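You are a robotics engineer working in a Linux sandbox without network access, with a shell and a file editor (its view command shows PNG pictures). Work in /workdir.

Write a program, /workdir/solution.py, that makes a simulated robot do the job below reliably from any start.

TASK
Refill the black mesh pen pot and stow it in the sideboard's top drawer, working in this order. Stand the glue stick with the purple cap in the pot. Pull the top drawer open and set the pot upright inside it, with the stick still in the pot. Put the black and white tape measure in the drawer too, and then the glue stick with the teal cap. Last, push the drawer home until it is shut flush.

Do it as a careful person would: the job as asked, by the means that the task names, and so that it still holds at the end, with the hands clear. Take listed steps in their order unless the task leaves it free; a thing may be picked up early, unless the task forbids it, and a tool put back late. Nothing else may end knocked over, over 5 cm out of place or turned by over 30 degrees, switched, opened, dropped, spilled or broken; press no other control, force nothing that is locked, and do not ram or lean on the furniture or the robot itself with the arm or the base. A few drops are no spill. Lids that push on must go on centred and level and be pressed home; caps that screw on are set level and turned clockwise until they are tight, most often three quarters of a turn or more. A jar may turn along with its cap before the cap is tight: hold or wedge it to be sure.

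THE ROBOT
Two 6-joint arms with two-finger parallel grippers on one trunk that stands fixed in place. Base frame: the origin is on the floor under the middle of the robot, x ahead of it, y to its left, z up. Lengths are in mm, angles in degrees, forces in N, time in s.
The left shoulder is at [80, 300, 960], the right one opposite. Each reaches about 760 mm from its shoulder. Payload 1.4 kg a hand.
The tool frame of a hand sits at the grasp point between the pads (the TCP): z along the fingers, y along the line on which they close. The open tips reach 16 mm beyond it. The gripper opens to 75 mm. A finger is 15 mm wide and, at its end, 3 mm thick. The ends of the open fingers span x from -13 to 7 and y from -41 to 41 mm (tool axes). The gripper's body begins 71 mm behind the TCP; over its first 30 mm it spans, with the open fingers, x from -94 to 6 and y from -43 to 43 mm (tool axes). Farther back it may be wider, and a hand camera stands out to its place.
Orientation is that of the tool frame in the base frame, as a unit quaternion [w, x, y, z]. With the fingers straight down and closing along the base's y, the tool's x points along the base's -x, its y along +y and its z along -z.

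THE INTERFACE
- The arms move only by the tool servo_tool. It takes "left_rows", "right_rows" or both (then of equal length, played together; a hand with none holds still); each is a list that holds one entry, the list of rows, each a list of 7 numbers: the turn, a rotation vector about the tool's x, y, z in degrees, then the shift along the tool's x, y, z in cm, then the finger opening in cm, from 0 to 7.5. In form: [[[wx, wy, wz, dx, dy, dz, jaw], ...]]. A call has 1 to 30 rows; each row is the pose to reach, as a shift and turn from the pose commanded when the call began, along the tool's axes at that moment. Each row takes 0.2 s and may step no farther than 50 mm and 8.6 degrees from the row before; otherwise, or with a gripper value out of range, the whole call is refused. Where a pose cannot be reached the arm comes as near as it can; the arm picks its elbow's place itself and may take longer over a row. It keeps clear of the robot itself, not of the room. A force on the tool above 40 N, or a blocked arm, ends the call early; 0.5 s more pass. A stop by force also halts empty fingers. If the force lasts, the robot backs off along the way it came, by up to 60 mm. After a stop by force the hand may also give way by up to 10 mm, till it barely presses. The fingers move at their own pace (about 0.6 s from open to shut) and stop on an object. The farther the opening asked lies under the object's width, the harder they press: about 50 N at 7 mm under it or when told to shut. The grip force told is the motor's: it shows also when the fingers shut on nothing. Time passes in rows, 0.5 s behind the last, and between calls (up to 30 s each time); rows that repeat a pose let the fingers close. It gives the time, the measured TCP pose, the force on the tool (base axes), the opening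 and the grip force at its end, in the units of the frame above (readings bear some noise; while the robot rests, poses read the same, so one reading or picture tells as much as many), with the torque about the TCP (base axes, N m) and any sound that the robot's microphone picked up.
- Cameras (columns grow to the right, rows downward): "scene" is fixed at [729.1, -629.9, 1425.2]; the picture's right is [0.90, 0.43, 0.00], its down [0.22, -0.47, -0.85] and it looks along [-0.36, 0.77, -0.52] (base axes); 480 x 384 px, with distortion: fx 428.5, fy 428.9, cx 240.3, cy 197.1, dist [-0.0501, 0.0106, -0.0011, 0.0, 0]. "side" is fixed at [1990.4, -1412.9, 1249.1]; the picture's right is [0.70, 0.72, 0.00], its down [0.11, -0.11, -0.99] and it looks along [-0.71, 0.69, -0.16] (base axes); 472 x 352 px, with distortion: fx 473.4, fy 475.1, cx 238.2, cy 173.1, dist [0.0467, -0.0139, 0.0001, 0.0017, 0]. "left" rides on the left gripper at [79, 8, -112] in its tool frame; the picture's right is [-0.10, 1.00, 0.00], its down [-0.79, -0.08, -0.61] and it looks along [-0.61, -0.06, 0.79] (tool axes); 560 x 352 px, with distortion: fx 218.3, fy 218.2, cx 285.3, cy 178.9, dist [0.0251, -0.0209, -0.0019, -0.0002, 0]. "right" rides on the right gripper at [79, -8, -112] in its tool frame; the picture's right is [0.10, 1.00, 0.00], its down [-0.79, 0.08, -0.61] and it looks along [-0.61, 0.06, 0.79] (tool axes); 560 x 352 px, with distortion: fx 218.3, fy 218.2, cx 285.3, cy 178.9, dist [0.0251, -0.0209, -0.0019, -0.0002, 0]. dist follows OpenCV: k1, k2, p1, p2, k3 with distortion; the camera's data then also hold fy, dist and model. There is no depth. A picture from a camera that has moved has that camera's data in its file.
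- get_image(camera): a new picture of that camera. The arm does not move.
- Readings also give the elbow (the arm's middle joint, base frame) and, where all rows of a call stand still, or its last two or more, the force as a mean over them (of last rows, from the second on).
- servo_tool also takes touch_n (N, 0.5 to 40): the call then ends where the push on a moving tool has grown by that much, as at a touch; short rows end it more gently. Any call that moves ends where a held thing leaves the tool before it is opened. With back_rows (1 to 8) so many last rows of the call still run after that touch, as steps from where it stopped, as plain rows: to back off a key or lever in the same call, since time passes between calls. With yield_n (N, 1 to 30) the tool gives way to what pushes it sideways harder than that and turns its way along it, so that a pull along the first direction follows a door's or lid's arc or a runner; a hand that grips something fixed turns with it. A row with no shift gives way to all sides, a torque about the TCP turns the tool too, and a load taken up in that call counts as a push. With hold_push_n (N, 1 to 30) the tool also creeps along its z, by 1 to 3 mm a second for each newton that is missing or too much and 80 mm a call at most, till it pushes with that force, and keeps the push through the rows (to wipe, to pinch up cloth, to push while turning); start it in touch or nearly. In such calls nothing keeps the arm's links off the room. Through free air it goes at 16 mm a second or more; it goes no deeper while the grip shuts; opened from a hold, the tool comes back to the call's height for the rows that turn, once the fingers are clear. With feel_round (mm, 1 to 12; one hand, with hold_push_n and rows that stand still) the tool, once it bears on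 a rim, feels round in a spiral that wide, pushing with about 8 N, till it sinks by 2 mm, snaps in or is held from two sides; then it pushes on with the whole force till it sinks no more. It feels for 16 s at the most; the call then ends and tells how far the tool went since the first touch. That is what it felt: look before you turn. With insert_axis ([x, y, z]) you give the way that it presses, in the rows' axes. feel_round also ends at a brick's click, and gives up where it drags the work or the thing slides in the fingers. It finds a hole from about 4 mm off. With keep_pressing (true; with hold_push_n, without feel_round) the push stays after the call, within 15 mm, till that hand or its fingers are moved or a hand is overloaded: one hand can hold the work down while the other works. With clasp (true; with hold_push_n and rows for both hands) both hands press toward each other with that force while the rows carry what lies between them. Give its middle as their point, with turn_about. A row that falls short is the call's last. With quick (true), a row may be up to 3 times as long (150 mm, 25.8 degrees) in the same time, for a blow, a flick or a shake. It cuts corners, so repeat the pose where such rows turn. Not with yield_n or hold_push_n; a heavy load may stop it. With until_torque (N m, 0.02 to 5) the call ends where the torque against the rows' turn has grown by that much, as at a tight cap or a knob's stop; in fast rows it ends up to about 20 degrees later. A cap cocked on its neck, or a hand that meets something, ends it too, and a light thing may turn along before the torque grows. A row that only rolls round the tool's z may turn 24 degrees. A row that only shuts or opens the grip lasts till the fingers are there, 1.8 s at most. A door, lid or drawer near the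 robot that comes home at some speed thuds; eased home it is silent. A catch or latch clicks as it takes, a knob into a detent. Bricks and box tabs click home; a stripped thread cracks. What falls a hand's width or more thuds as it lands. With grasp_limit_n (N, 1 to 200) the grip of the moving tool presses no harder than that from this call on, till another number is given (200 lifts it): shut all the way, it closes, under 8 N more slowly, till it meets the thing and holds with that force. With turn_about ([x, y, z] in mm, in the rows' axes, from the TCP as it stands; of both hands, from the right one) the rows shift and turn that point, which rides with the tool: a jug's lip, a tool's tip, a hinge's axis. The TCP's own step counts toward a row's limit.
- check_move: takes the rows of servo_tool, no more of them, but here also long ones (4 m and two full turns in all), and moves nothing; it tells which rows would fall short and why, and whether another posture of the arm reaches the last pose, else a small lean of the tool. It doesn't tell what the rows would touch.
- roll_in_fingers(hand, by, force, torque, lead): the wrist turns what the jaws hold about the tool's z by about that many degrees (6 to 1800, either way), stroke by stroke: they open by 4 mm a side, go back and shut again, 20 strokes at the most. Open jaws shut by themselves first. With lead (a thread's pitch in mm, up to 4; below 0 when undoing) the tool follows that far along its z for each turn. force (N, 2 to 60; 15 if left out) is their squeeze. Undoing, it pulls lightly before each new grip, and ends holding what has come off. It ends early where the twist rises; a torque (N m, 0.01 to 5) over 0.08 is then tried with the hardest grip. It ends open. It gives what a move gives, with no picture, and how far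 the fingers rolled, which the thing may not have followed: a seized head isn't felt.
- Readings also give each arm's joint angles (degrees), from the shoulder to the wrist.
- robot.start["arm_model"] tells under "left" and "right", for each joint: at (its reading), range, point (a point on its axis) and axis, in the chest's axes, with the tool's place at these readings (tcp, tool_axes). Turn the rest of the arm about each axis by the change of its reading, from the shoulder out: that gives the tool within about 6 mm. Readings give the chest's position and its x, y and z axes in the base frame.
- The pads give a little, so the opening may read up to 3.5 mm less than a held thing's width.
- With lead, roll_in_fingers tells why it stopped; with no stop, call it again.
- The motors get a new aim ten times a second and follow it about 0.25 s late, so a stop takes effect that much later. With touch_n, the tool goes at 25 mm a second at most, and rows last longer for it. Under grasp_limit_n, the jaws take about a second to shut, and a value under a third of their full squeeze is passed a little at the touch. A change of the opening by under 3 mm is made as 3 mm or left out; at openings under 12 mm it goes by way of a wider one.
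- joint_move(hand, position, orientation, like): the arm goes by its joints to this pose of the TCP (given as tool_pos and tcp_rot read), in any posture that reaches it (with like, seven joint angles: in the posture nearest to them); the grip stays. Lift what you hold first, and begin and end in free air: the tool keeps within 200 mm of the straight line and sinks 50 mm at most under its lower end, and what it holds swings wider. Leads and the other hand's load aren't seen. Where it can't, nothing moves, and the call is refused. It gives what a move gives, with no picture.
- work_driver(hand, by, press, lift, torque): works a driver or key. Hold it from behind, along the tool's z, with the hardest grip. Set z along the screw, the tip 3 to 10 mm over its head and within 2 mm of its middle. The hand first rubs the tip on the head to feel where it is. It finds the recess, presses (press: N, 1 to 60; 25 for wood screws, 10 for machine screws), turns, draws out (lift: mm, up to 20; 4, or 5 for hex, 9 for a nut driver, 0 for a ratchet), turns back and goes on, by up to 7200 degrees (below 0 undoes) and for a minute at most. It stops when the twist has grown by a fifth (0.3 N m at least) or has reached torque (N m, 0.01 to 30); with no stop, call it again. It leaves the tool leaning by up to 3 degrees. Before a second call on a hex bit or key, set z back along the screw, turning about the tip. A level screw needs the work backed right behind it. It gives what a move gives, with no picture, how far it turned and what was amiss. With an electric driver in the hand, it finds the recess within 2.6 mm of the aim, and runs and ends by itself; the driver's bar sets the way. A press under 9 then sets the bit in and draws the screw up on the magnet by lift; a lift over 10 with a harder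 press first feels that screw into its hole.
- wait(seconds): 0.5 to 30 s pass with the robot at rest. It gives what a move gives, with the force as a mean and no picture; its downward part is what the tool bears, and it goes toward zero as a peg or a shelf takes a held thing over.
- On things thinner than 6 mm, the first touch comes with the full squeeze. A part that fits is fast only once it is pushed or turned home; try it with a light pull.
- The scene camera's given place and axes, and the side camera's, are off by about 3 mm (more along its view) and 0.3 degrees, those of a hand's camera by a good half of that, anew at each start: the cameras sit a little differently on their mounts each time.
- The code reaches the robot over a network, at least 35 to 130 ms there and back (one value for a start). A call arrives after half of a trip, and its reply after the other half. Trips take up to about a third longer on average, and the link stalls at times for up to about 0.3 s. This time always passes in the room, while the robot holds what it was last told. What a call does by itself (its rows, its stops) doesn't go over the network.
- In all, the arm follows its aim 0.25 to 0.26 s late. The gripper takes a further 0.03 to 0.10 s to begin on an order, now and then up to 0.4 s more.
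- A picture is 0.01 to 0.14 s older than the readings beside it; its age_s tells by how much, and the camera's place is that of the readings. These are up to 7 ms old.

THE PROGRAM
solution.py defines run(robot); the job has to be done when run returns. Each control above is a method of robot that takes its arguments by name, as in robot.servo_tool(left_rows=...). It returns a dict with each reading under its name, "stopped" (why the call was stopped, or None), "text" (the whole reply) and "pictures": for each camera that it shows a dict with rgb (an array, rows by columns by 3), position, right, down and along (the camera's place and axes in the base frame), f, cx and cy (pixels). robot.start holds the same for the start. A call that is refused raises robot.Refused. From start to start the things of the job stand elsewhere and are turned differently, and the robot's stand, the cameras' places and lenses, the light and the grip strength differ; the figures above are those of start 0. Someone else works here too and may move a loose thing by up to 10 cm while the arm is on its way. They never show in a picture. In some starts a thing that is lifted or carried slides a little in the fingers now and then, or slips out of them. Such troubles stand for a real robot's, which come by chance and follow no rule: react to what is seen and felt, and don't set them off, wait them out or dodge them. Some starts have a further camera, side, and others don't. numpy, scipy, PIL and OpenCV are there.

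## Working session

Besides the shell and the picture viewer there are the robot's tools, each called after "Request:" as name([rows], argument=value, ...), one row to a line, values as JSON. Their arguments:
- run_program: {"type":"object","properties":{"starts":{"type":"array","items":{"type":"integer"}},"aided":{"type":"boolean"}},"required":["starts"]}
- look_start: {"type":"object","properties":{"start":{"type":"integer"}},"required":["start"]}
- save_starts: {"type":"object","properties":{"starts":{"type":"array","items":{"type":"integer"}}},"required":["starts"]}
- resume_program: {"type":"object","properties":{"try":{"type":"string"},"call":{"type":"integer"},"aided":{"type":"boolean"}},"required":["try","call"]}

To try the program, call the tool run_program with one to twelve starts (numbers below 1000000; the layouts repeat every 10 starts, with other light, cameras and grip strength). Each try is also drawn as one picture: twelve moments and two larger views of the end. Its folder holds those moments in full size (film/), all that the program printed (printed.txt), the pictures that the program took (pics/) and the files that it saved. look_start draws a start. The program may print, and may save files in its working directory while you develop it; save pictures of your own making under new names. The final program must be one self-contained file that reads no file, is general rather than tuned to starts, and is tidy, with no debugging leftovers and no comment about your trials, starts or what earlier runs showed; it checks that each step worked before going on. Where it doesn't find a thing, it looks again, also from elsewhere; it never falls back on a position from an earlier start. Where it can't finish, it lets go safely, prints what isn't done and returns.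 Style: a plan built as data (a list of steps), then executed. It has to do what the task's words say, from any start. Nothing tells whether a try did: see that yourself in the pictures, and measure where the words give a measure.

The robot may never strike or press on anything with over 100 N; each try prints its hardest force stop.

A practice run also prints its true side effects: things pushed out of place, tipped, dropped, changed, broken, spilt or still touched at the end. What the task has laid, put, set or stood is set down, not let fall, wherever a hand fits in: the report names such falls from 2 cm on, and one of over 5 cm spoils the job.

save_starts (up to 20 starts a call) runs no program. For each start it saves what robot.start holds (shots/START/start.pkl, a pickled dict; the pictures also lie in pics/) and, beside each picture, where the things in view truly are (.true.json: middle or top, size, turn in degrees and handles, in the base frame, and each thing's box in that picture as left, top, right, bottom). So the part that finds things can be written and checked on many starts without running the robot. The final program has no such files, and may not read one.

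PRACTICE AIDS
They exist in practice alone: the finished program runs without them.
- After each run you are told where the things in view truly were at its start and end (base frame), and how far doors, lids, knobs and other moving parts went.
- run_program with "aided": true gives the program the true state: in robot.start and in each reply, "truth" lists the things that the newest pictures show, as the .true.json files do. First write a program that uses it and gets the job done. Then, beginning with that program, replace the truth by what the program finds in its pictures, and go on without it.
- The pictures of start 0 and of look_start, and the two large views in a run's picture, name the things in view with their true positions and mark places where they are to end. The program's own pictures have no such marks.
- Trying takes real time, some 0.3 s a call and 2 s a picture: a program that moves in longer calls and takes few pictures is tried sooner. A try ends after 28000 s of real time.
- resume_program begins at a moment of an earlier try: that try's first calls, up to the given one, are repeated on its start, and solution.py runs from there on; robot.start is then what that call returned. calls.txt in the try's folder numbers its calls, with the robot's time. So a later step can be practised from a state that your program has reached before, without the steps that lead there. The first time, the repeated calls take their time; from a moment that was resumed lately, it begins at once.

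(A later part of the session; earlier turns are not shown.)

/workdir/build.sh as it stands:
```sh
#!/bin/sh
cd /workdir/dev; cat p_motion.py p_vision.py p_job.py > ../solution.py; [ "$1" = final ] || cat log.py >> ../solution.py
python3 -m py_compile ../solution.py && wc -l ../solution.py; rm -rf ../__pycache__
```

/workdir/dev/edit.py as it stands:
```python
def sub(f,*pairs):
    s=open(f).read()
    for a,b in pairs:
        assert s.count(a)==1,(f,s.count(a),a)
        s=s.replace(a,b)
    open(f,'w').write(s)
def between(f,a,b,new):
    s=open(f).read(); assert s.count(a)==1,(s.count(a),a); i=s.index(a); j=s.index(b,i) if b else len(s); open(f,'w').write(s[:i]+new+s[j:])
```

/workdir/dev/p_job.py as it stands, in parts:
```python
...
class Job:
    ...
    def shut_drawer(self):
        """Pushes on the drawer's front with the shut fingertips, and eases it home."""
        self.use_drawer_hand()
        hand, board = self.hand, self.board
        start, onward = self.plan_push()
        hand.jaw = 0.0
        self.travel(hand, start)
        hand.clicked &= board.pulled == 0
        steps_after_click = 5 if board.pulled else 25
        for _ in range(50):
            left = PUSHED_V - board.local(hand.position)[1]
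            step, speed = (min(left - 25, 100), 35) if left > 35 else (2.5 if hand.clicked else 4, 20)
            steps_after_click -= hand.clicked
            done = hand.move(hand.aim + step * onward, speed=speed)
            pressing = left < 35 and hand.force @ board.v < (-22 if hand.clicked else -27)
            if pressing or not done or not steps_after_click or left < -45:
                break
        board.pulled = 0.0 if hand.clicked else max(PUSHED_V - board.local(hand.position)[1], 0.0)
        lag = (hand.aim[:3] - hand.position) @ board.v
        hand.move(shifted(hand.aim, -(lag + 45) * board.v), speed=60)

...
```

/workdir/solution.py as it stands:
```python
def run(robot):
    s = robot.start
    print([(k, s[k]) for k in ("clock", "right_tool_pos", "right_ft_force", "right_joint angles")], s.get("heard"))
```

Request:
resume_program(try="038_start317", call=187)

```text
start 317: the program ran to its end; ended at 345 s after 0 calls; force stops 0; side effects: sideboard drawer2 is still touched; picture: runs/039_start317/film.png
truly, at the start (base frame, mm): glue stick middle [528.0, 493.0, 848.0], turned -143.0 degrees; pen pot middle [602.0, 397.0, 849.0], turned -37.0 degrees; top craft sideboard drawer middle [675.0, 250.0, 630.0], slid to 0.0 (shut 0.0, open 308.0); tape measure middle [274.0, 526.0, 833.0], turned -75.0 degrees; glue stick middle [411.0, 554.0, 848.0], turned 87.0 degrees; sponge middle [445.0, 403.0, 816.0]; spray bottle trigger middle [603.0, 613.0, 1025.0], turned to -0.0 degrees (shut 0.0, open 20.0); spray bottle middle [629.0, 587.0, 935.0], turned -45.0 degrees
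truly, at the end (base frame, mm): glue stick middle [734.0, 166.0, 628.0], turned 119.0 degrees; pen pot middle [730.0, 170.0, 624.0], turned -138.0 degrees; top craft sideboard drawer middle [675.0, 250.0, 630.0], slid to -0.0 (shut 0.0, open 308.0); tape measure middle [667.0, 260.0, 609.0], turned 105.0 degrees; glue stick middle [593.0, 282.0, 624.0], turned 18.0 degrees; silicone glue mat middle [728.0, 177.0, 801.0], turned -135.0 degrees; glue gun trigger middle [722.0, 184.0, 818.0], slid to -0.0 (shut 0.0, open 10.0); cordless glue gun middle [733.0, 172.0, 818.0], turned -45.0 degrees; sponge middle [445.0, 403.0, 816.0]; plywood gift tag middle [806.0, 368.0, 801.0], turned -135.0 degrees; plywood gift tag middle [714.0, 460.0, 801.0], turned -49.0 degrees; middle craft sideboard drawer middle [675.0, 250.0, 394.0], slid to 0.0 (shut 0.0, open 308.0); craft scale middle [905.0, -14.0, 809.0], turned -45.0 degrees; spray bottle trigger middle [603.0, 613.0, 1025.0], turned to -0.0 degrees (shut 0.0, open 20.0); craft scale tare button middle [883.0, -114.0, 819.0], slid to -0.0 (shut 0.0, open 2.0); spray bottle middle [629.0, 587.0, 935.0], turned -45.0 degrees
truly, parts that move: top craft sideboard drawer slides from 0 (shut) to 308 (open) mm: 0 at the start, 0 to 267.9 on the way, -0 at the end; spray bottle trigger turns from 0 (shut) to 20 (open) degrees: -0 at the start, -0 to -0 on the way, -0 at the end; glue gun trigger slides from 0 (shut) to 10 (open) mm: -0 at the start, -0 to -0 on the way, -0 at the end; hot glue stick slides from 0 (shut) to 29 (open) mm: 0 at the start, 0 to 0 on the way, 0 at the end; glue gun switch slides from 0 (shut) to 10 (open) mm: 0 at the start, 0 to 0 on the way, 0 at the end; middle craft sideboard drawer slides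 from 0 (shut) to 308 (open) mm: 0 at the start, 0 to 0 on the way, 0 at the end; craft scale tare button slides from 0 (shut) to 2 (open) mm: -0 at the start, -0 to -0 on the way, -0 at the end; left craft sideboard door turns from 0 (shut) to 108 (open) degrees: 0 at the start, 0 to 0 on the way, 0 at the end
[('clock', 345.1), ('right_tool_pos', [569.5, 161.1, 721.2]), ('right_ft_force', [-15.8, -15.2, 8.6]), ('right_joint angles', [34.9, 87.5, 0.0, 56.3, -31.2, 74.6, 85.8])] None
```

```bash
cd /workdir/dev; python3 - <<'E'
from edit import *
sub('p_job.py',
('steps_after_click = 5 if board.pulled else 25','steps_after_click = 8 if board.pulled else 40'),
('(2.5 if hand.clicked else 4, 20)','(1.5 if hand.clicked else 4, 20)'))
E
cd ..; ./build.sh final; python3 dev/lint.py; tail -32 solution.py
```

```text
1448 ../solution.py
unused def run
no docstring: ['read', 'rating']
    Step("find the things on it", Job.find_things),
    Step("stand the purple glue stick in the pot", Job.fill_pot, Job.pot_filled, ("purple stick",)),
    Step("pull the top drawer open", Job.open_drawer, Job.drawer_open),
    Step("set the pot in the drawer", Job.stow, Job.stowed, ("pot",)),
    Step("put the tape measure in the drawer", Job.stow, Job.stowed, ("tape",)),
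    Step("put the teal glue stick in the drawer", Job.stow, Job.stowed, ("teal stick",)),
    Step("push the drawer shut", Job.shut_drawer, Job.drawer_shut),
]
LAST_STEP = Step("take the hands clear", Job.let_go)  # It is taken however far the plan has got.


def carry_out(job, step):
    """Takes a step, again if need be, and tells whether it worked."""
    for _ in range(6):
        try:
            step.action(job, *step.things)
            if step.check is None or step.check(job, *step.things):
                return True
            print(f"{step.words}: the check failed")
        except (Trouble, job.robot.Refused) as trouble:
            print(f"{step.words}: {trouble}")
    return False


def run(robot):
    """Works through the plan, and stops safely at a step that will not work."""
    job = Job(robot)
    undone = list(itertools.dropwhile(lambda step: carry_out(job, step), PLAN))
    if not carry_out(job, LAST_STEP):
        undone.append(LAST_STEP)
    if undone:
        print("Not done: " + "; ".join(step.words for step in undone))
```

Request:
run_program(starts=[330,331,332,333,334,335,336,337,338,339,346,347])

```text
start 330: the program ran to its end; ended at 323 s after 179 calls; force stops 0; side effects: none; picture: runs/040_start330/film.png
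truly, at the start (base frame, mm): glue stick middle [565.0, 477.0, 848.0], turned -44.0 degrees; pen pot middle [601.0, 255.0, 849.0], turned 120.0 degrees; top craft sideboard drawer middle [675.0, 180.0, 630.0], slid to 0.0 (shut 0.0, open 308.0); tape measure middle [322.0, 447.0, 833.0], turned -5.0 degrees; glue stick middle [466.0, 487.0, 848.0], turned 131.0 degrees; sponge middle [445.0, 332.0, 816.0]; spray bottle trigger middle [603.0, 542.0, 1025.0], turned to -0.0 degrees (shut 0.0, open 20.0); spray bottle middle [629.0, 516.0, 935.0], turned -45.0 degrees
truly, at the end (base frame, mm): glue stick middle [737.0, 111.0, 628.0], turned -139.0 degrees; pen pot middle [731.0, 106.0, 624.0], turned 68.0 degrees; top craft sideboard drawer middle [675.0, 180.0, 630.0], slid to -0.0 (shut 0.0, open 308.0); tape measure middle [683.0, 202.0, 609.0], turned -64.0 degrees; glue stick middle [630.0, 169.0, 624.0], turned 80.0 degrees; sponge middle [445.0, 332.0, 816.0]; spray bottle trigger middle [603.0, 542.0, 1025.0], turned to -0.0 degrees (shut 0.0, open 20.0); spray bottle middle [629.0, 516.0, 935.0], turned -45.0 degrees
truly, parts that move: top craft sideboard drawer slides from 0 (shut) to 308 (open) mm: 0 at the start, 0 to 259.9 on the way, -0 at the end; spray bottle trigger turns from 0 (shut) to 20 (open) degrees: -0 at the start, -0 to -0 on the way, -0 at the end; glue gun trigger slides from 0 (shut) to 10 (open) mm: -0 at the start, -0 to -0 on the way, -0 at the end; hot glue stick slides from 0 (shut) to 29 (open) mm: 0 at the start, 0 to 0 on the way, 0 at the end; glue gun switch slides from 0 (shut) to 10 (open) mm: 0 at the start, 0 to 0 on the way, 0 at the end; middle craft sideboard drawer slides from 0 (shut) to 308 (open) mm: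 0 at the start, 0 to 0 on the way, 0 at the end; craft scale tare button slides from 0 (shut) to 2 (open) mm: -0 at the start, -0 to -0 on the way, -0 at the end; left craft sideboard door turns from 0 (shut) to 108 (open) degrees: 0 at the start, 0 to 0 on the way, 0 at the end

start 331: the program ran to its end; ended at 336 s after 176 calls; force stops 0; side effects: none; picture: runs/040_start331/film.png
truly, at the start (base frame, mm): glue stick middle [596.0, 360.0, 848.0], turned 125.0 degrees; pen pot middle [489.0, 289.0, 849.0], turned -114.0 degrees; top craft sideboard drawer middle [639.0, 215.0, 630.0], slid to 0.0 (shut 0.0, open 308.0); tape measure middle [313.0, 517.0, 833.0], turned 53.0 degrees; glue stick middle [408.0, 554.0, 848.0], turned -158.0 degrees; sponge middle [410.0, 368.0, 816.0]; spray bottle trigger middle [568.0, 577.0, 1025.0], turned to -0.0 degrees (shut 0.0, open 20.0); spray bottle middle [594.0, 552.0, 935.0], turned -45.0 degrees
truly, at the end (base frame, mm): glue stick middle [711.0, 130.0, 628.0], turned 104.0 degrees; pen pot middle [708.0, 129.0, 624.0], turned -146.0 degrees; top craft sideboard drawer middle [639.0, 215.0, 630.0], slid to -0.0 (shut 0.0, open 308.0); tape measure middle [648.0, 219.0, 609.0], turned -62.0 degrees; glue stick middle [566.0, 244.0, 624.0], turned 136.0 degrees; sponge middle [410.0, 368.0, 816.0]; spray bottle trigger middle [568.0, 577.0, 1025.0], turned to -0.0 degrees (shut 0.0, open 20.0); spray bottle middle [594.0, 552.0, 935.0], turned -45.0 degrees
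truly, parts that move: top craft sideboard drawer slides from 0 (shut) to 308 (open) mm: 0 at the start, 0 to 244.4 on the way, -0 at the end; spray bottle trigger turns from 0 (shut) to 20 (open) degrees: -0 at the start, -0 to -0 on the way, -0 at the end; glue gun trigger slides from 0 (shut) to 10 (open) mm: -0 at the start, -0 to -0 on the way, -0 at the end; hot glue stick slides from 0 (shut) to 29 (open) mm: 0 at the start, 0 to 0 on the way, 0 at the end; glue gun switch slides from 0 (shut) to 10 (open) mm: 0 at the start, 0 to 0 on the way, 0 at the end; middle craft sideboard drawer slides from 0 (shut) to 308 (open) mm: 0 at the start, 0 to 0 on the way, 0 at the end; left craft sideboard door turns from 0 (shut) to 108 (open) degrees: 0 at the start, 0 to 0 on the way, 0 at the end

start 332: the program ran to its end; ended at 319 s after 172 calls; force stops 0; side effects: none; picture: runs/040_start332/film.png
truly, at the start (base frame, mm): glue stick middle [554.0, 366.0, 848.0], turned 100.0 degrees; pen pot middle [485.0, 286.0, 849.0], turned -142.0 degrees; top craft sideboard drawer middle [604.0, 250.0, 630.0], slid to 0.0 (shut 0.0, open 308.0); tape measure middle [362.0, 511.0, 833.0], turned 62.0 degrees; glue stick middle [342.0, 582.0, 848.0], turned -118.0 degrees; sponge middle [375.0, 403.0, 816.0]; spray bottle trigger middle [533.0, 613.0, 1025.0], turned to -0.0 degrees (shut 0.0, open 20.0); spray bottle middle [559.0, 587.0, 935.0], turned -45.0 degrees; tip of the white bud sprig middle [383.0, -719.0, 726.0], turned to -0.0 degrees (shut 0.0, open 30.0)
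truly, at the end (base frame, mm): glue stick middle [660.0, 167.0, 628.0], turned -19.0 degrees; pen pot middle [658.0, 173.0, 624.0], turned 128.0 degrees; top craft sideboard drawer middle [604.0, 250.0, 630.0], slid to -0.0 (shut 0.0, open 308.0); tape measure middle [597.0, 252.0, 609.0], turned -75.0 degrees; glue stick middle [634.0, 290.0, 624.0], turned 159.0 degrees; sponge middle [375.0, 403.0, 816.0]; spray bottle trigger middle [533.0, 613.0, 1025.0], turned to -0.0 degrees (shut 0.0, open 20.0); spray bottle middle [559.0, 587.0, 935.0], turned -45.0 degrees
truly, parts that move: top craft sideboard drawer slides from 0 (shut) to 308 (open) mm: 0 at the start, 0 to 259.8 on the way, -0 at the end; spray bottle trigger turns from 0 (shut) to 20 (open) degrees: -0 at the start, -0 to -0 on the way, -0 at the end; tip of the white bud sprig turns from 0 (shut) to 30 (open) degrees: -0 at the start, -0 to -0 on the way, -0 at the end; glue gun trigger slides from 0 (shut) to 10 (open) mm: -0 at the start, -0 to -0 on the way, -0 at the end; glue gun switch slides from 0 (shut) to 10 (open) mm: 0 at the start, 0 to 0 on the way, 0 at the end; hot glue stick slides from 0 (shut) to 29 (open) mm: 0 at the start, 0 to 0 on the way, 0 at the end; craft scale tare button slides from 0 (shut) to 2 (open) mm: -0 at the start, -0 to -0 on the way, -0 at the end; middle craft sideboard drawer slides from 0 (shut) to 308 (open) mm: 0 at the start, 0 to 0 on the way, 0 at the end

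start 333: the program ran to its end; ended at 350 s after 200 calls; force stops 0; side effects: none; picture: runs/040_start333/film.png
truly, at the start (base frame, mm): glue stick middle [506.0, 390.0, 848.0], turned -155.0 degrees; pen pot middle [526.0, 212.0, 849.0], turned 141.0 degrees; top craft sideboard drawer middle [675.0, 180.0, 630.0], slid to 0.0 (shut 0.0, open 308.0); tape measure middle [271.0, 517.0, 833.0], turned -173.0 degrees; glue stick middle [492.0, 498.0, 848.0], turned -178.0 degrees; sponge middle [445.0, 332.0, 816.0]; spray bottle trigger middle [603.0, 542.0, 1025.0], turned to -0.0 degrees (shut 0.0, open 20.0); spray bottle middle [629.0, 516.0, 935.0], turned -45.0 degrees
truly, at the end (base frame, mm): glue stick middle [715.0, 106.0, 628.0], turned -173.0 degrees; pen pot middle [721.0, 109.0, 624.0], turned 145.0 degrees; top craft sideboard drawer middle [675.0, 180.0, 630.0], slid to -0.0 (shut 0.0, open 308.0); tape measure middle [669.0, 206.0, 609.0], turned 117.0 degrees; glue stick middle [632.0, 164.0, 624.0], turned 71.0 degrees; sponge middle [445.0, 332.0, 816.0]; spray bottle trigger middle [603.0, 542.0, 1025.0], turned to -0.0 degrees (shut 0.0, open 20.0); spray bottle middle [629.0, 516.0, 935.0], turned -45.0 degrees
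truly, parts that move: top craft sideboard drawer slides from 0 (shut) to 308 (open) mm: 0 at the start, 0 to 262.5 on the way, -0 at the end; spray bottle trigger turns from 0 (shut) to 20 (open) degrees: -0 at the start, -0 to -0 on the way, -0 at the end; glue gun trigger slides from 0 (shut) to 10 (open) mm: -0 at the start, -0 to -0 on the way, -0 at the end; hot glue stick slides from 0 (shut) to 29 (open) mm: 0 at the start, 0 to 0 on the way, 0 at the end; glue gun switch slides from 0 (shut) to 10 (open) mm: 0 at the start, 0 to 0 on the way, 0 at the end; middle craft sideboard drawer slides from 0 (shut) to 308 (open) mm: 0 at the start, 0 to 0 on the way, 0 at the end; craft scale tare button slides from 0 (shut) to 2 (open) mm: -0 at the start, -0 to -0 on the way, -0 at the end; left craft sideboard door turns from 0 (shut) to 108 (open) degrees: 0 at the start, 0 to 0 on the way, 0 at the end

start 334: the program ran to its end; ended at 335 s after 181 calls; force stops 0; side effects: none; picture: runs/040_start334/film.png
truly, at the start (base frame, mm): glue stick middle [636.0, 395.0, 848.0], turned -59.0 degrees; pen pot middle [531.0, 166.0, 849.0], turned -38.0 degrees; top craft sideboard drawer middle [675.0, 180.0, 630.0], slid to 0.0 (shut 0.0, open 308.0); tape measure middle [373.0, 480.0, 833.0], turned 158.0 degrees; glue stick middle [521.0, 411.0, 848.0], turned 175.0 degrees; sponge middle [445.0, 332.0, 816.0]; spray bottle trigger middle [603.0, 542.0, 1025.0], turned to -0.0 degrees (shut 0.0, open 20.0); spray bottle middle [629.0, 516.0, 935.0], turned -45.0 degrees
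truly, at the end (base frame, mm): glue stick middle [735.0, 109.0, 628.0], turned -143.0 degrees; pen pot middle [731.0, 109.0, 624.0], turned -67.0 degrees; top craft sideboard drawer middle [675.0, 180.0, 630.0], slid to -0.0 (shut 0.0, open 308.0); tape measure middle [684.0, 207.0, 609.0], turned 113.0 degrees; glue stick middle [634.0, 172.0, 624.0], turned 138.0 degrees; sponge middle [445.0, 332.0, 816.0]; spray bottle trigger middle [603.0, 542.0, 1025.0], turned to -0.0 degrees (shut 0.0, open 20.0); spray bottle middle [629.0, 516.0, 935.0], turned -45.0 degrees
truly, parts that move: top craft sideboard drawer slides from 0 (shut) to 308 (open) mm: 0 at the start, 0 to 267 on the way, -0 at the end; spray bottle trigger turns from 0 (shut) to 20 (open) degrees: -0 at the start, -0 to -0 on the way, -0 at the end; glue gun trigger slides from 0 (shut) to 10 (open) mm: -0 at the start, -0 to -0 on the way, -0 at the end; hot glue stick slides from 0 (shut) to 29 (open) mm: 0 at the start, 0 to 0 on the way, 0 at the end; glue gun switch slides from 0 (shut) to 10 (open) mm: 0 at the start, 0 to 0 on the way, 0 at the end; middle craft sideboard drawer slides from 0 (shut) to 308 (open) mm: 0 at the start, 0 to 0 on the way, 0 at the end; craft scale tare button slides from 0 (shut) to 2 (open) mm: -0 at the start, -0 to -0 on the way, -0 at the end; left craft sideboard door turns from 0 (shut) to 108 (open) degrees: 0 at the start, 0 to 0 on the way, 0 at the end

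start 335: the program ran to its end; ended at 344 s after 191 calls; force stops 0; side effects: none; picture: runs/040_start335/film.png
truly, at the start (base frame, mm): glue stick middle [482.0, 421.0, 848.0], turned -102.0 degrees; pen pot middle [527.0, 244.0, 849.0], turned -132.0 degrees; top craft sideboard drawer middle [639.0, 215.0, 630.0], slid to 0.0 (shut 0.0, open 308.0); tape measure middle [396.0, 527.0, 833.0], turned 91.0 degrees; glue stick middle [525.0, 371.0, 848.0], turned 1.0 degrees; sponge middle [410.0, 368.0, 816.0]; spray bottle trigger middle [568.0, 577.0, 1025.0], turned to -0.0 degrees (shut 0.0, open 20.0); spray bottle middle [594.0, 552.0, 935.0], turned -45.0 degrees
truly, at the end (base frame, mm): glue stick middle [684.0, 127.0, 628.0], turned -49.0 degrees; pen pot middle [690.0, 132.0, 624.0], turned -153.0 degrees; top craft sideboard drawer middle [639.0, 215.0, 630.0], slid to -0.0 (shut 0.0, open 308.0); tape measure middle [640.0, 230.0, 609.0], turned -63.0 degrees; glue stick middle [592.0, 206.0, 624.0], turned -45.0 degrees; sponge middle [410.0, 368.0, 816.0]; spray bottle trigger middle [568.0, 577.0, 1025.0], turned to -0.0 degrees (shut 0.0, open 20.0); spray bottle middle [594.0, 552.0, 935.0], turned -45.0 degrees
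truly, parts that move: top craft sideboard drawer slides from 0 (shut) to 308 (open) mm: 0 at the start, 0 to 259.1 on the way, -0 at the end; spray bottle trigger turns from 0 (shut) to 20 (open) degrees: -0 at the start, -0 to -0 on the way, -0 at the end; glue gun trigger slides from 0 (shut) to 10 (open) mm: -0 at the start, -0 to -0 on the way, -0 at the end; hot glue stick slides from 0 (shut) to 29 (open) mm: 0 at the start, 0 to 0 on the way, 0 at the end; glue gun switch slides from 0 (shut) to 10 (open) mm: 0 at the start, 0 to 0 on the way, 0 at the end; middle craft sideboard drawer slides from 0 (shut) to 308 (open) mm: 0 at the start, 0 to 0 on the way, 0 at the end; craft scale tare button slides from 0 (shut) to 2 (open) mm: -0 at the start, -0 to -0 on the way, -0 at the end

start 336: the program ran to its end; ended at 333 s after 185 calls; force stops 0; side effects: none; picture: runs/040_start336/film.png
truly, at the start (base frame, mm): glue stick middle [418.0, 499.0, 848.0], turned 66.0 degrees; pen pot middle [469.0, 291.0, 849.0], turned -142.0 degrees; top craft sideboard drawer middle [604.0, 250.0, 630.0], slid to 0.0 (shut 0.0, open 308.0); tape measure middle [210.0, 543.0, 833.0], turned -162.0 degrees; glue stick middle [377.0, 573.0, 848.0], turned -82.0 degrees; sponge middle [375.0, 403.0, 816.0]; spray bottle trigger middle [533.0, 613.0, 1025.0], turned to -0.0 degrees (shut 0.0, open 20.0); spray bottle middle [559.0, 587.0, 935.0], turned -45.0 degrees
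truly, at the end (base frame, mm): glue stick middle [654.0, 170.0, 628.0], turned 96.0 degrees; pen pot middle [663.0, 168.0, 624.0], turned -151.0 degrees; top craft sideboard drawer middle [604.0, 250.0, 630.0], slid to -0.0 (shut 0.0, open 308.0); tape measure middle [611.0, 272.0, 609.0], turned 119.0 degrees; glue stick middle [563.0, 234.0, 624.0], turned -160.0 degrees; sponge middle [375.0, 403.0, 816.0]; spray bottle trigger middle [533.0, 613.0, 1025.0], turned to -0.0 degrees (shut 0.0, open 20.0); spray bottle middle [559.0, 587.0, 935.0], turned -45.0 degrees; plywood gift tag middle [643.0, 460.0, 801.0], turned -49.0 degrees
truly, parts that move: top craft sideboard drawer slides from 0 (shut) to 308 (open) mm: 0 at the start, 0 to 249.2 on the way, -0 at the end; spray bottle trigger turns from 0 (shut) to 20 (open) degrees: -0 at the start, -0 to -0 on the way, -0 at the end; glue gun trigger slides from 0 (shut) to 10 (open) mm: -0 at the start, -0 to -0 on the way, -0 at the end; glue gun switch slides from 0 (shut) to 10 (open) mm: 0 at the start, 0 to 0 on the way, 0 at the end; craft scale tare button slides from 0 (shut) to 2 (open) mm: -0 at the start, -0 to -0 on the way, -0 at the end; hot glue stick slides from 0 (shut) to 29 (open) mm: 0 at the start, 0 to 0 on the way, 0 at the end; middle craft sideboard drawer slides from 0 (shut) to 308 (open) mm: 0 at the start, 0 to 0 on the way, 0 at the end; left craft sideboard door turns from 0 (shut) to 108 (open) degrees: 0 at the start, 0 to 0 on the way, 0 at the end

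start 337: the program ran to its end; ended at 341 s after 191 calls; force stops 0; side effects: none; picture: runs/040_start337/film.png
truly, at the start (base frame, mm): glue stick middle [528.0, 493.0, 848.0], turned -143.0 degrees; pen pot middle [602.0, 397.0, 849.0], turned -37.0 degrees; top craft sideboard drawer middle [675.0, 250.0, 630.0], slid to 0.0 (shut 0.0, open 308.0); tape measure middle [274.0, 526.0, 833.0], turned -75.0 degrees; glue stick middle [411.0, 554.0, 848.0], turned 87.0 degrees; sponge middle [445.0, 403.0, 816.0]; spray bottle trigger middle [603.0, 613.0, 1025.0], turned to -0.0 degrees (shut 0.0, open 20.0); spray bottle middle [629.0, 587.0, 935.0], turned -45.0 degrees
truly, at the end (base frame, mm): glue stick middle [742.0, 183.0, 628.0], turned 136.0 degrees; pen pot middle [745.0, 179.0, 624.0], turned -125.0 degrees; top craft sideboard drawer middle [675.0, 250.0, 630.0], slid to -0.0 (shut 0.0, open 308.0); tape measure middle [677.0, 261.0, 609.0], turned 121.0 degrees; glue stick middle [633.0, 229.0, 624.0], turned 15.0 degrees; sponge middle [445.0, 403.0, 816.0]; spray bottle trigger middle [603.0, 613.0, 1025.0], turned to -0.0 degrees (shut 0.0, open 20.0); spray bottle middle [629.0, 587.0, 935.0], turned -45.0 degrees
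truly, parts that move: top craft sideboard drawer slides from 0 (shut) to 308 (open) mm: 0 at the start, 0 to 268.1 on the way, -0 at the end; spray bottle trigger turns from 0 (shut) to 20 (open) degrees: -0 at the start, -0 to -0 on the way, -0 at the end; glue gun trigger slides from 0 (shut) to 10 (open) mm: -0 at the start, -0 to -0 on the way, -0 at the end; hot glue stick slides from 0 (shut) to 29 (open) mm: 0 at the start, 0 to 0 on the way, 0 at the end; glue gun switch slides from 0 (shut) to 10 (open) mm: 0 at the start, 0 to 0 on the way, 0 at the end; middle craft sideboard drawer slides from 0 (shut) to 308 (open) mm: 0 at the start, 0 to 0 on the way, 0 at the end; craft scale tare button slides from 0 (shut) to 2 (open) mm: -0 at the start, -0 to -0 on the way, -0 at the end; left craft sideboard door turns from 0 (shut) to 108 (open) degrees: 0 at the start, 0 to 0 on the way, 0 at the end

start 338: the program ran to its end; ended at 324 s after 183 calls; force stops 0; side effects: none; picture: runs/040_start338/film.png
truly, at the start (base frame, mm): glue stick middle [450.0, 302.0, 848.0], turned 121.0 degrees; pen pot middle [542.0, 224.0, 849.0], turned 46.0 degrees; top craft sideboard drawer middle [639.0, 215.0, 630.0], slid to 0.0 (shut 0.0, open 308.0); tape measure middle [230.0, 545.0, 833.0], turned -92.0 degrees; glue stick middle [363.0, 474.0, 848.0], turned 101.0 degrees; sponge middle [410.0, 368.0, 816.0]; spray bottle trigger middle [568.0, 577.0, 1025.0], turned to -0.0 degrees (shut 0.0, open 20.0); spray bottle middle [594.0, 552.0, 935.0], turned -45.0 degrees
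truly, at the end (base frame, mm): glue stick middle [710.0, 135.0, 628.0], turned 79.0 degrees; pen pot middle [702.0, 131.0, 624.0], turned 7.0 degrees; top craft sideboard drawer middle [639.0, 215.0, 630.0], slid to -0.0 (shut 0.0, open 308.0); tape measure middle [653.0, 234.0, 609.0], turned 123.0 degrees; glue stick middle [589.0, 201.0, 624.0], turned 51.0 degrees; sponge middle [410.0, 368.0, 816.0]; spray bottle trigger middle [568.0, 577.0, 1025.0], turned to -0.0 degrees (shut 0.0, open 20.0); spray bottle middle [594.0, 552.0, 935.0], turned -45.0 degrees
truly, parts that move: top craft sideboard drawer slides from 0 (shut) to 308 (open) mm: 0 at the start, 0 to 250.9 on the way, -0 at the end; spray bottle trigger turns from 0 (shut) to 20 (open) degrees: -0 at the start, -0 to -0 on the way, -0 at the end; glue gun trigger slides from 0 (shut) to 10 (open) mm: -0 at the start, -0 to -0 on the way, -0 at the end; hot glue stick slides from 0 (shut) to 29 (open) mm: 0 at the start, 0 to 0 on the way, 0 at the end; glue gun switch slides from 0 (shut) to 10 (open) mm: 0 at the start, 0 to 0 on the way, 0 at the end; middle craft sideboard drawer slides from 0 (shut) to 308 (open) mm: 0 at the start, 0 to 0 on the way, 0 at the end; craft scale tare button slides from 0 (shut) to 2 (open) mm: -0 at the start, -0 to -0 on the way, -0 at the end; left craft sideboard door turns from 0 (shut) to 108 (open) degrees: 0 at the start, 0 to 0 on the way, 0 at the end

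start 339: the program ran to its end; ended at 376 s after 213 calls; force stops 0; side effects: none; picture: runs/040_start339/film.png
truly, at the start (base frame, mm): glue stick middle [440.0, 457.0, 848.0], turned -62.0 degrees; pen pot middle [563.0, 206.0, 849.0], turned 41.0 degrees; top craft sideboard drawer middle [675.0, 180.0, 630.0], slid to 0.0 (shut 0.0, open 308.0); tape measure middle [277.0, 507.0, 833.0], turned 55.0 degrees; glue stick middle [366.0, 469.0, 848.0], turned -103.0 degrees; sponge middle [445.0, 332.0, 816.0]; spray bottle trigger middle [603.0, 542.0, 1025.0], turned to -0.0 degrees (shut 0.0, open 20.0)
truly, at the end (base frame, mm): glue stick middle [714.0, 106.0, 628.0], turned -47.0 degrees; pen pot middle [724.0, 104.0, 624.0], turned 69.0 degrees; top craft sideboard drawer middle [675.0, 180.0, 630.0], slid to -0.0 (shut 0.0, open 308.0); tape measure middle [680.0, 195.0, 609.0], turned -65.0 degrees; glue stick middle [606.0, 202.0, 624.0], turned -154.0 degrees; sponge middle [445.0, 332.0, 816.0]; spray bottle trigger middle [603.0, 542.0, 1025.0], turned to -0.0 degrees (shut 0.0, open 20.0); spray bottle middle [629.0, 516.0, 935.0], turned -45.0 degrees
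truly, parts that move: top craft sideboard drawer slides from 0 (shut) to 308 (open) mm: 0 at the start, 0 to 265.5 on the way, -0 at the end; spray bottle trigger turns from 0 (shut) to 20 (open) degrees: -0 at the start, -0 to -0 on the way, -0 at the end; glue gun trigger slides from 0 (shut) to 10 (open) mm: -0 at the start, -0 to -0 on the way, -0 at the end; hot glue stick slides from 0 (shut) to 29 (open) mm: 0 at the start, 0 to 0 on the way, 0 at the end; glue gun switch slides from 0 (shut) to 10 (open) mm: 0 at the start, 0 to 0 on the way, 0 at the end; middle craft sideboard drawer slides from 0 (shut) to 308 (open) mm: 0 at the start, 0 to 0 on the way, 0 at the end; left craft sideboard door turns from 0 (shut) to 108 (open) degrees: 0 at the start, 0 to 0 on the way, 0 at the end
set the pot in the drawer: the pot slipped out of the fingers

start 346: the program ran to its end; ended at 324 s after 176 calls; force stops 0; side effects: none; picture: runs/040_start346/film.png
truly, at the start (base frame, mm): glue stick middle [418.0, 499.0, 848.0], turned 66.0 degrees; pen pot middle [469.0, 291.0, 849.0], turned -142.0 degrees; top craft sideboard drawer middle [604.0, 250.0, 630.0], slid to 0.0 (shut 0.0, open 308.0); tape measure middle [210.0, 543.0, 833.0], turned -162.0 degrees; glue stick middle [377.0, 573.0, 848.0], turned -82.0 degrees; sponge middle [375.0, 403.0, 816.0]; spray bottle trigger middle [533.0, 613.0, 1025.0], turned to -0.0 degrees (shut 0.0, open 20.0); spray bottle middle [559.0, 587.0, 935.0], turned -45.0 degrees
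truly, at the end (base frame, mm): glue stick middle [659.0, 180.0, 628.0], turned 34.0 degrees; pen pot middle [663.0, 172.0, 624.0], turned 170.0 degrees; top craft sideboard drawer middle [604.0, 250.0, 630.0], slid to -0.0 (shut 0.0, open 308.0); tape measure middle [615.0, 273.0, 609.0], turned 119.0 degrees; glue stick middle [567.0, 234.0, 624.0], turned -161.0 degrees; sponge middle [375.0, 403.0, 816.0]; spray bottle trigger middle [533.0, 613.0, 1025.0], turned to -0.0 degrees (shut 0.0, open 20.0); spray bottle middle [559.0, 587.0, 935.0], turned -45.0 degrees; plywood gift tag middle [643.0, 460.0, 801.0], turned -49.0 degrees
truly, parts that move: top craft sideboard drawer slides from 0 (shut) to 308 (open) mm: 0 at the start, 0 to 258.7 on the way, -0 at the end; spray bottle trigger turns from 0 (shut) to 20 (open) degrees: -0 at the start, -0 to -0 on the way, -0 at the end; glue gun trigger slides from 0 (shut) to 10 (open) mm: -0 at the start, -0 to -0 on the way, -0 at the end; glue gun switch slides from 0 (shut) to 10 (open) mm: 0 at the start, 0 to 0 on the way, 0 at the end; craft scale tare button slides from 0 (shut) to 2 (open) mm: -0 at the start, -0 to -0 on the way, -0 at the end; hot glue stick slides from 0 (shut) to 29 (open) mm: 0 at the start, 0 to 0 on the way, 0 at the end; middle craft sideboard drawer slides from 0 (shut) to 308 (open) mm: 0 at the start, 0 to 0 on the way, 0 at the end; left craft sideboard door turns from 0 (shut) to 108 (open) degrees: 0 at the start, 0 to 0 on the way, 0 at the end

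start 347: the program ran to its end; ended at 358 s after 201 calls; force stops 0; side effects: none; picture: runs/040_start347/film.png
truly, at the start (base frame, mm): glue stick middle [528.0, 493.0, 848.0], turned -143.0 degrees; pen pot middle [602.0, 397.0, 849.0], turned -37.0 degrees; top craft sideboard drawer middle [675.0, 250.0, 630.0], slid to 0.0 (shut 0.0, open 308.0); tape measure middle [274.0, 526.0, 833.0], turned -75.0 degrees; glue stick middle [411.0, 554.0, 848.0], turned 87.0 degrees; sponge middle [445.0, 403.0, 816.0]; spray bottle trigger middle [603.0, 613.0, 1025.0], turned to -0.0 degrees (shut 0.0, open 20.0); spray bottle middle [629.0, 587.0, 935.0], turned -45.0 degrees
truly, at the end (base frame, mm): glue stick middle [748.0, 166.0, 628.0], turned 175.0 degrees; pen pot middle [743.0, 166.0, 624.0], turned -85.0 degrees; top craft sideboard drawer middle [675.0, 250.0, 630.0], slid to -0.0 (shut 0.0, open 308.0); tape measure middle [687.0, 255.0, 609.0], turned 121.0 degrees; glue stick middle [647.0, 217.0, 624.0], turned 15.0 degrees; sponge middle [445.0, 403.0, 816.0]; spray bottle trigger middle [603.0, 613.0, 1025.0], turned to -0.0 degrees (shut 0.0, open 20.0); spray bottle middle [629.0, 587.0, 935.0], turned -45.0 degrees
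truly, parts that move: top craft sideboard drawer slides from 0 (shut) to 308 (open) mm: 0 at the start, 0 to 264.7 on the way, -0 at the end; spray bottle trigger turns from 0 (shut) to 20 (open) degrees: -0 at the start, -0 to -0 on the way, -0 at the end; glue gun trigger slides from 0 (shut) to 10 (open) mm: -0 at the start, -0 to -0 on the way, -0 at the end; hot glue stick slides from 0 (shut) to 29 (open) mm: 0 at the start, 0 to 0 on the way, 0 at the end; glue gun switch slides from 0 (shut) to 10 (open) mm: 0 at the start, 0 to 0 on the way, 0 at the end; middle craft sideboard drawer slides from 0 (shut) to 308 (open) mm: 0 at the start, 0 to 0 on the way, 0 at the end; craft scale tare button slides from 0 (shut) to 2 (open) mm: -0 at the start, -0 to -0 on the way, -0 at the end; right craft sideboard door turns from 0 (shut) to 108 (open) degrees: 0 at the start, 0 to 0 on the way, 0 at the end
```

View /workdir/runs/040_start339/film.png

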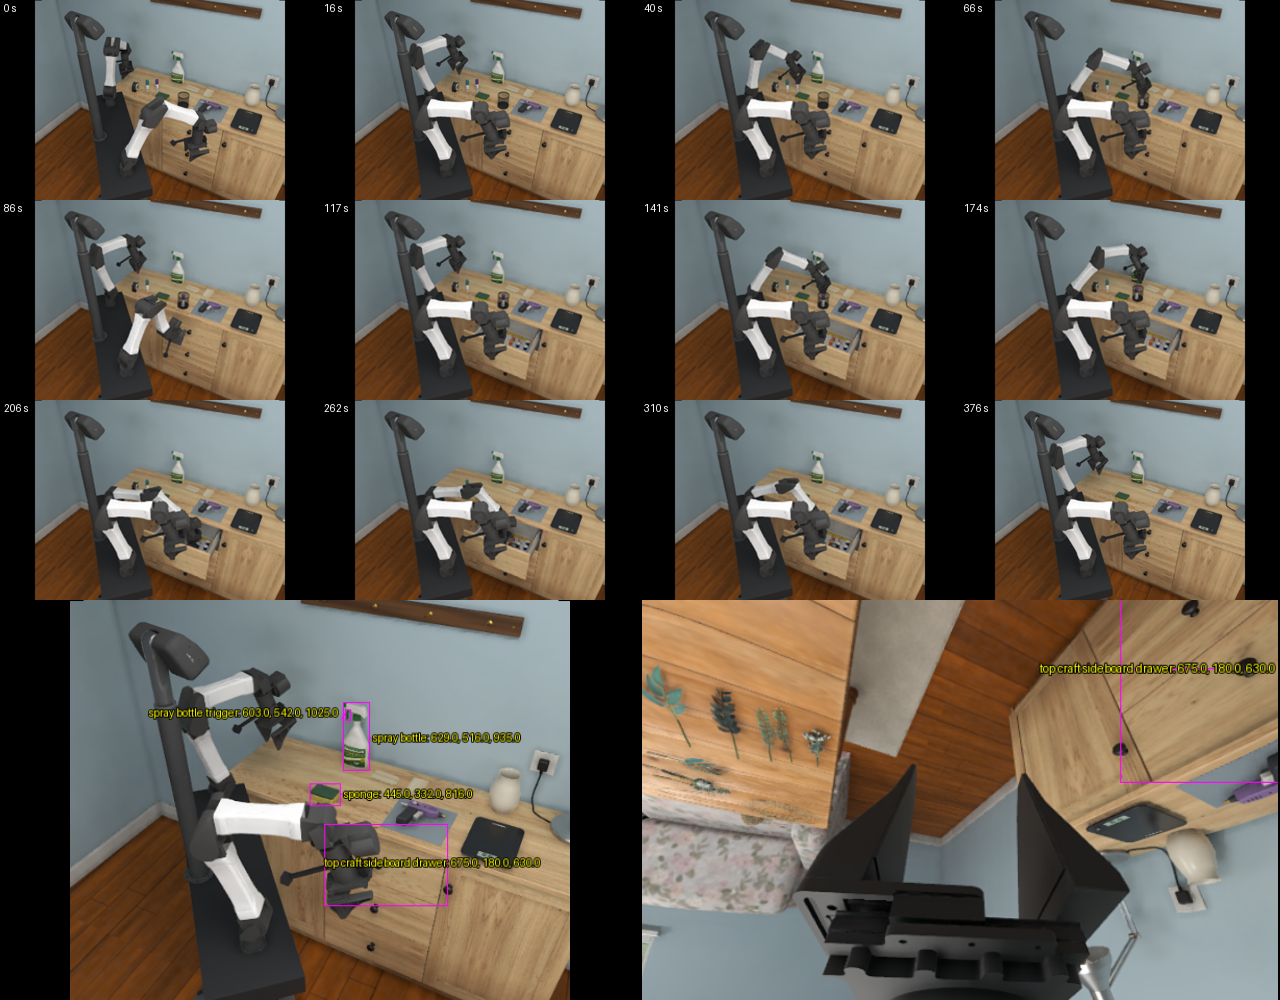

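```bash
cd /workdir; cmp solution.py runs/040_start339/solution.py && echo same; grep -n '^import\|^from' solution.py; grep -c . runs/040_start*/printed.txt | tr '\n' ' '
```

```text
same
7:import itertools
8:from collections import namedtuple
9:from dataclasses import dataclass
11:import cv2
12:import numpy as np
13:from scipy.ndimage import map_coordinates
14:from scipy.spatial.transform import Rotation
runs/040_start330/printed.txt:0 runs/040_start331/printed.txt:0 runs/040_start332/printed.txt:0 runs/040_start333/printed.txt:0 runs/040_start334/printed.txt:0 runs/040_start335/printed.txt:0 runs/040_start336/printed.txt:0 runs/040_start337/printed.txt:0 runs/040_start338/printed.txt:0 runs/040_start339/printed.txt:1 runs/040_start346/printed.txt:0 runs/040_start347/printed.txt:0 
```

```bash
cd /workdir && wc -l solution.py && python3 -m py_compile solution.py && echo compiled && grep -nE "truth|open\(|pickle|imwrite|imread|\.save\(" solution.py | head; ls runs | tail -14
```

```text
1448 solution.py
compiled
1269:    def drawer_open(self):
038_start323
039_start317
040_start330
040_start331
040_start332
040_start333
040_start334
040_start335
040_start336
040_start337
040_start338
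040_start339
040_start346
040_start347
```

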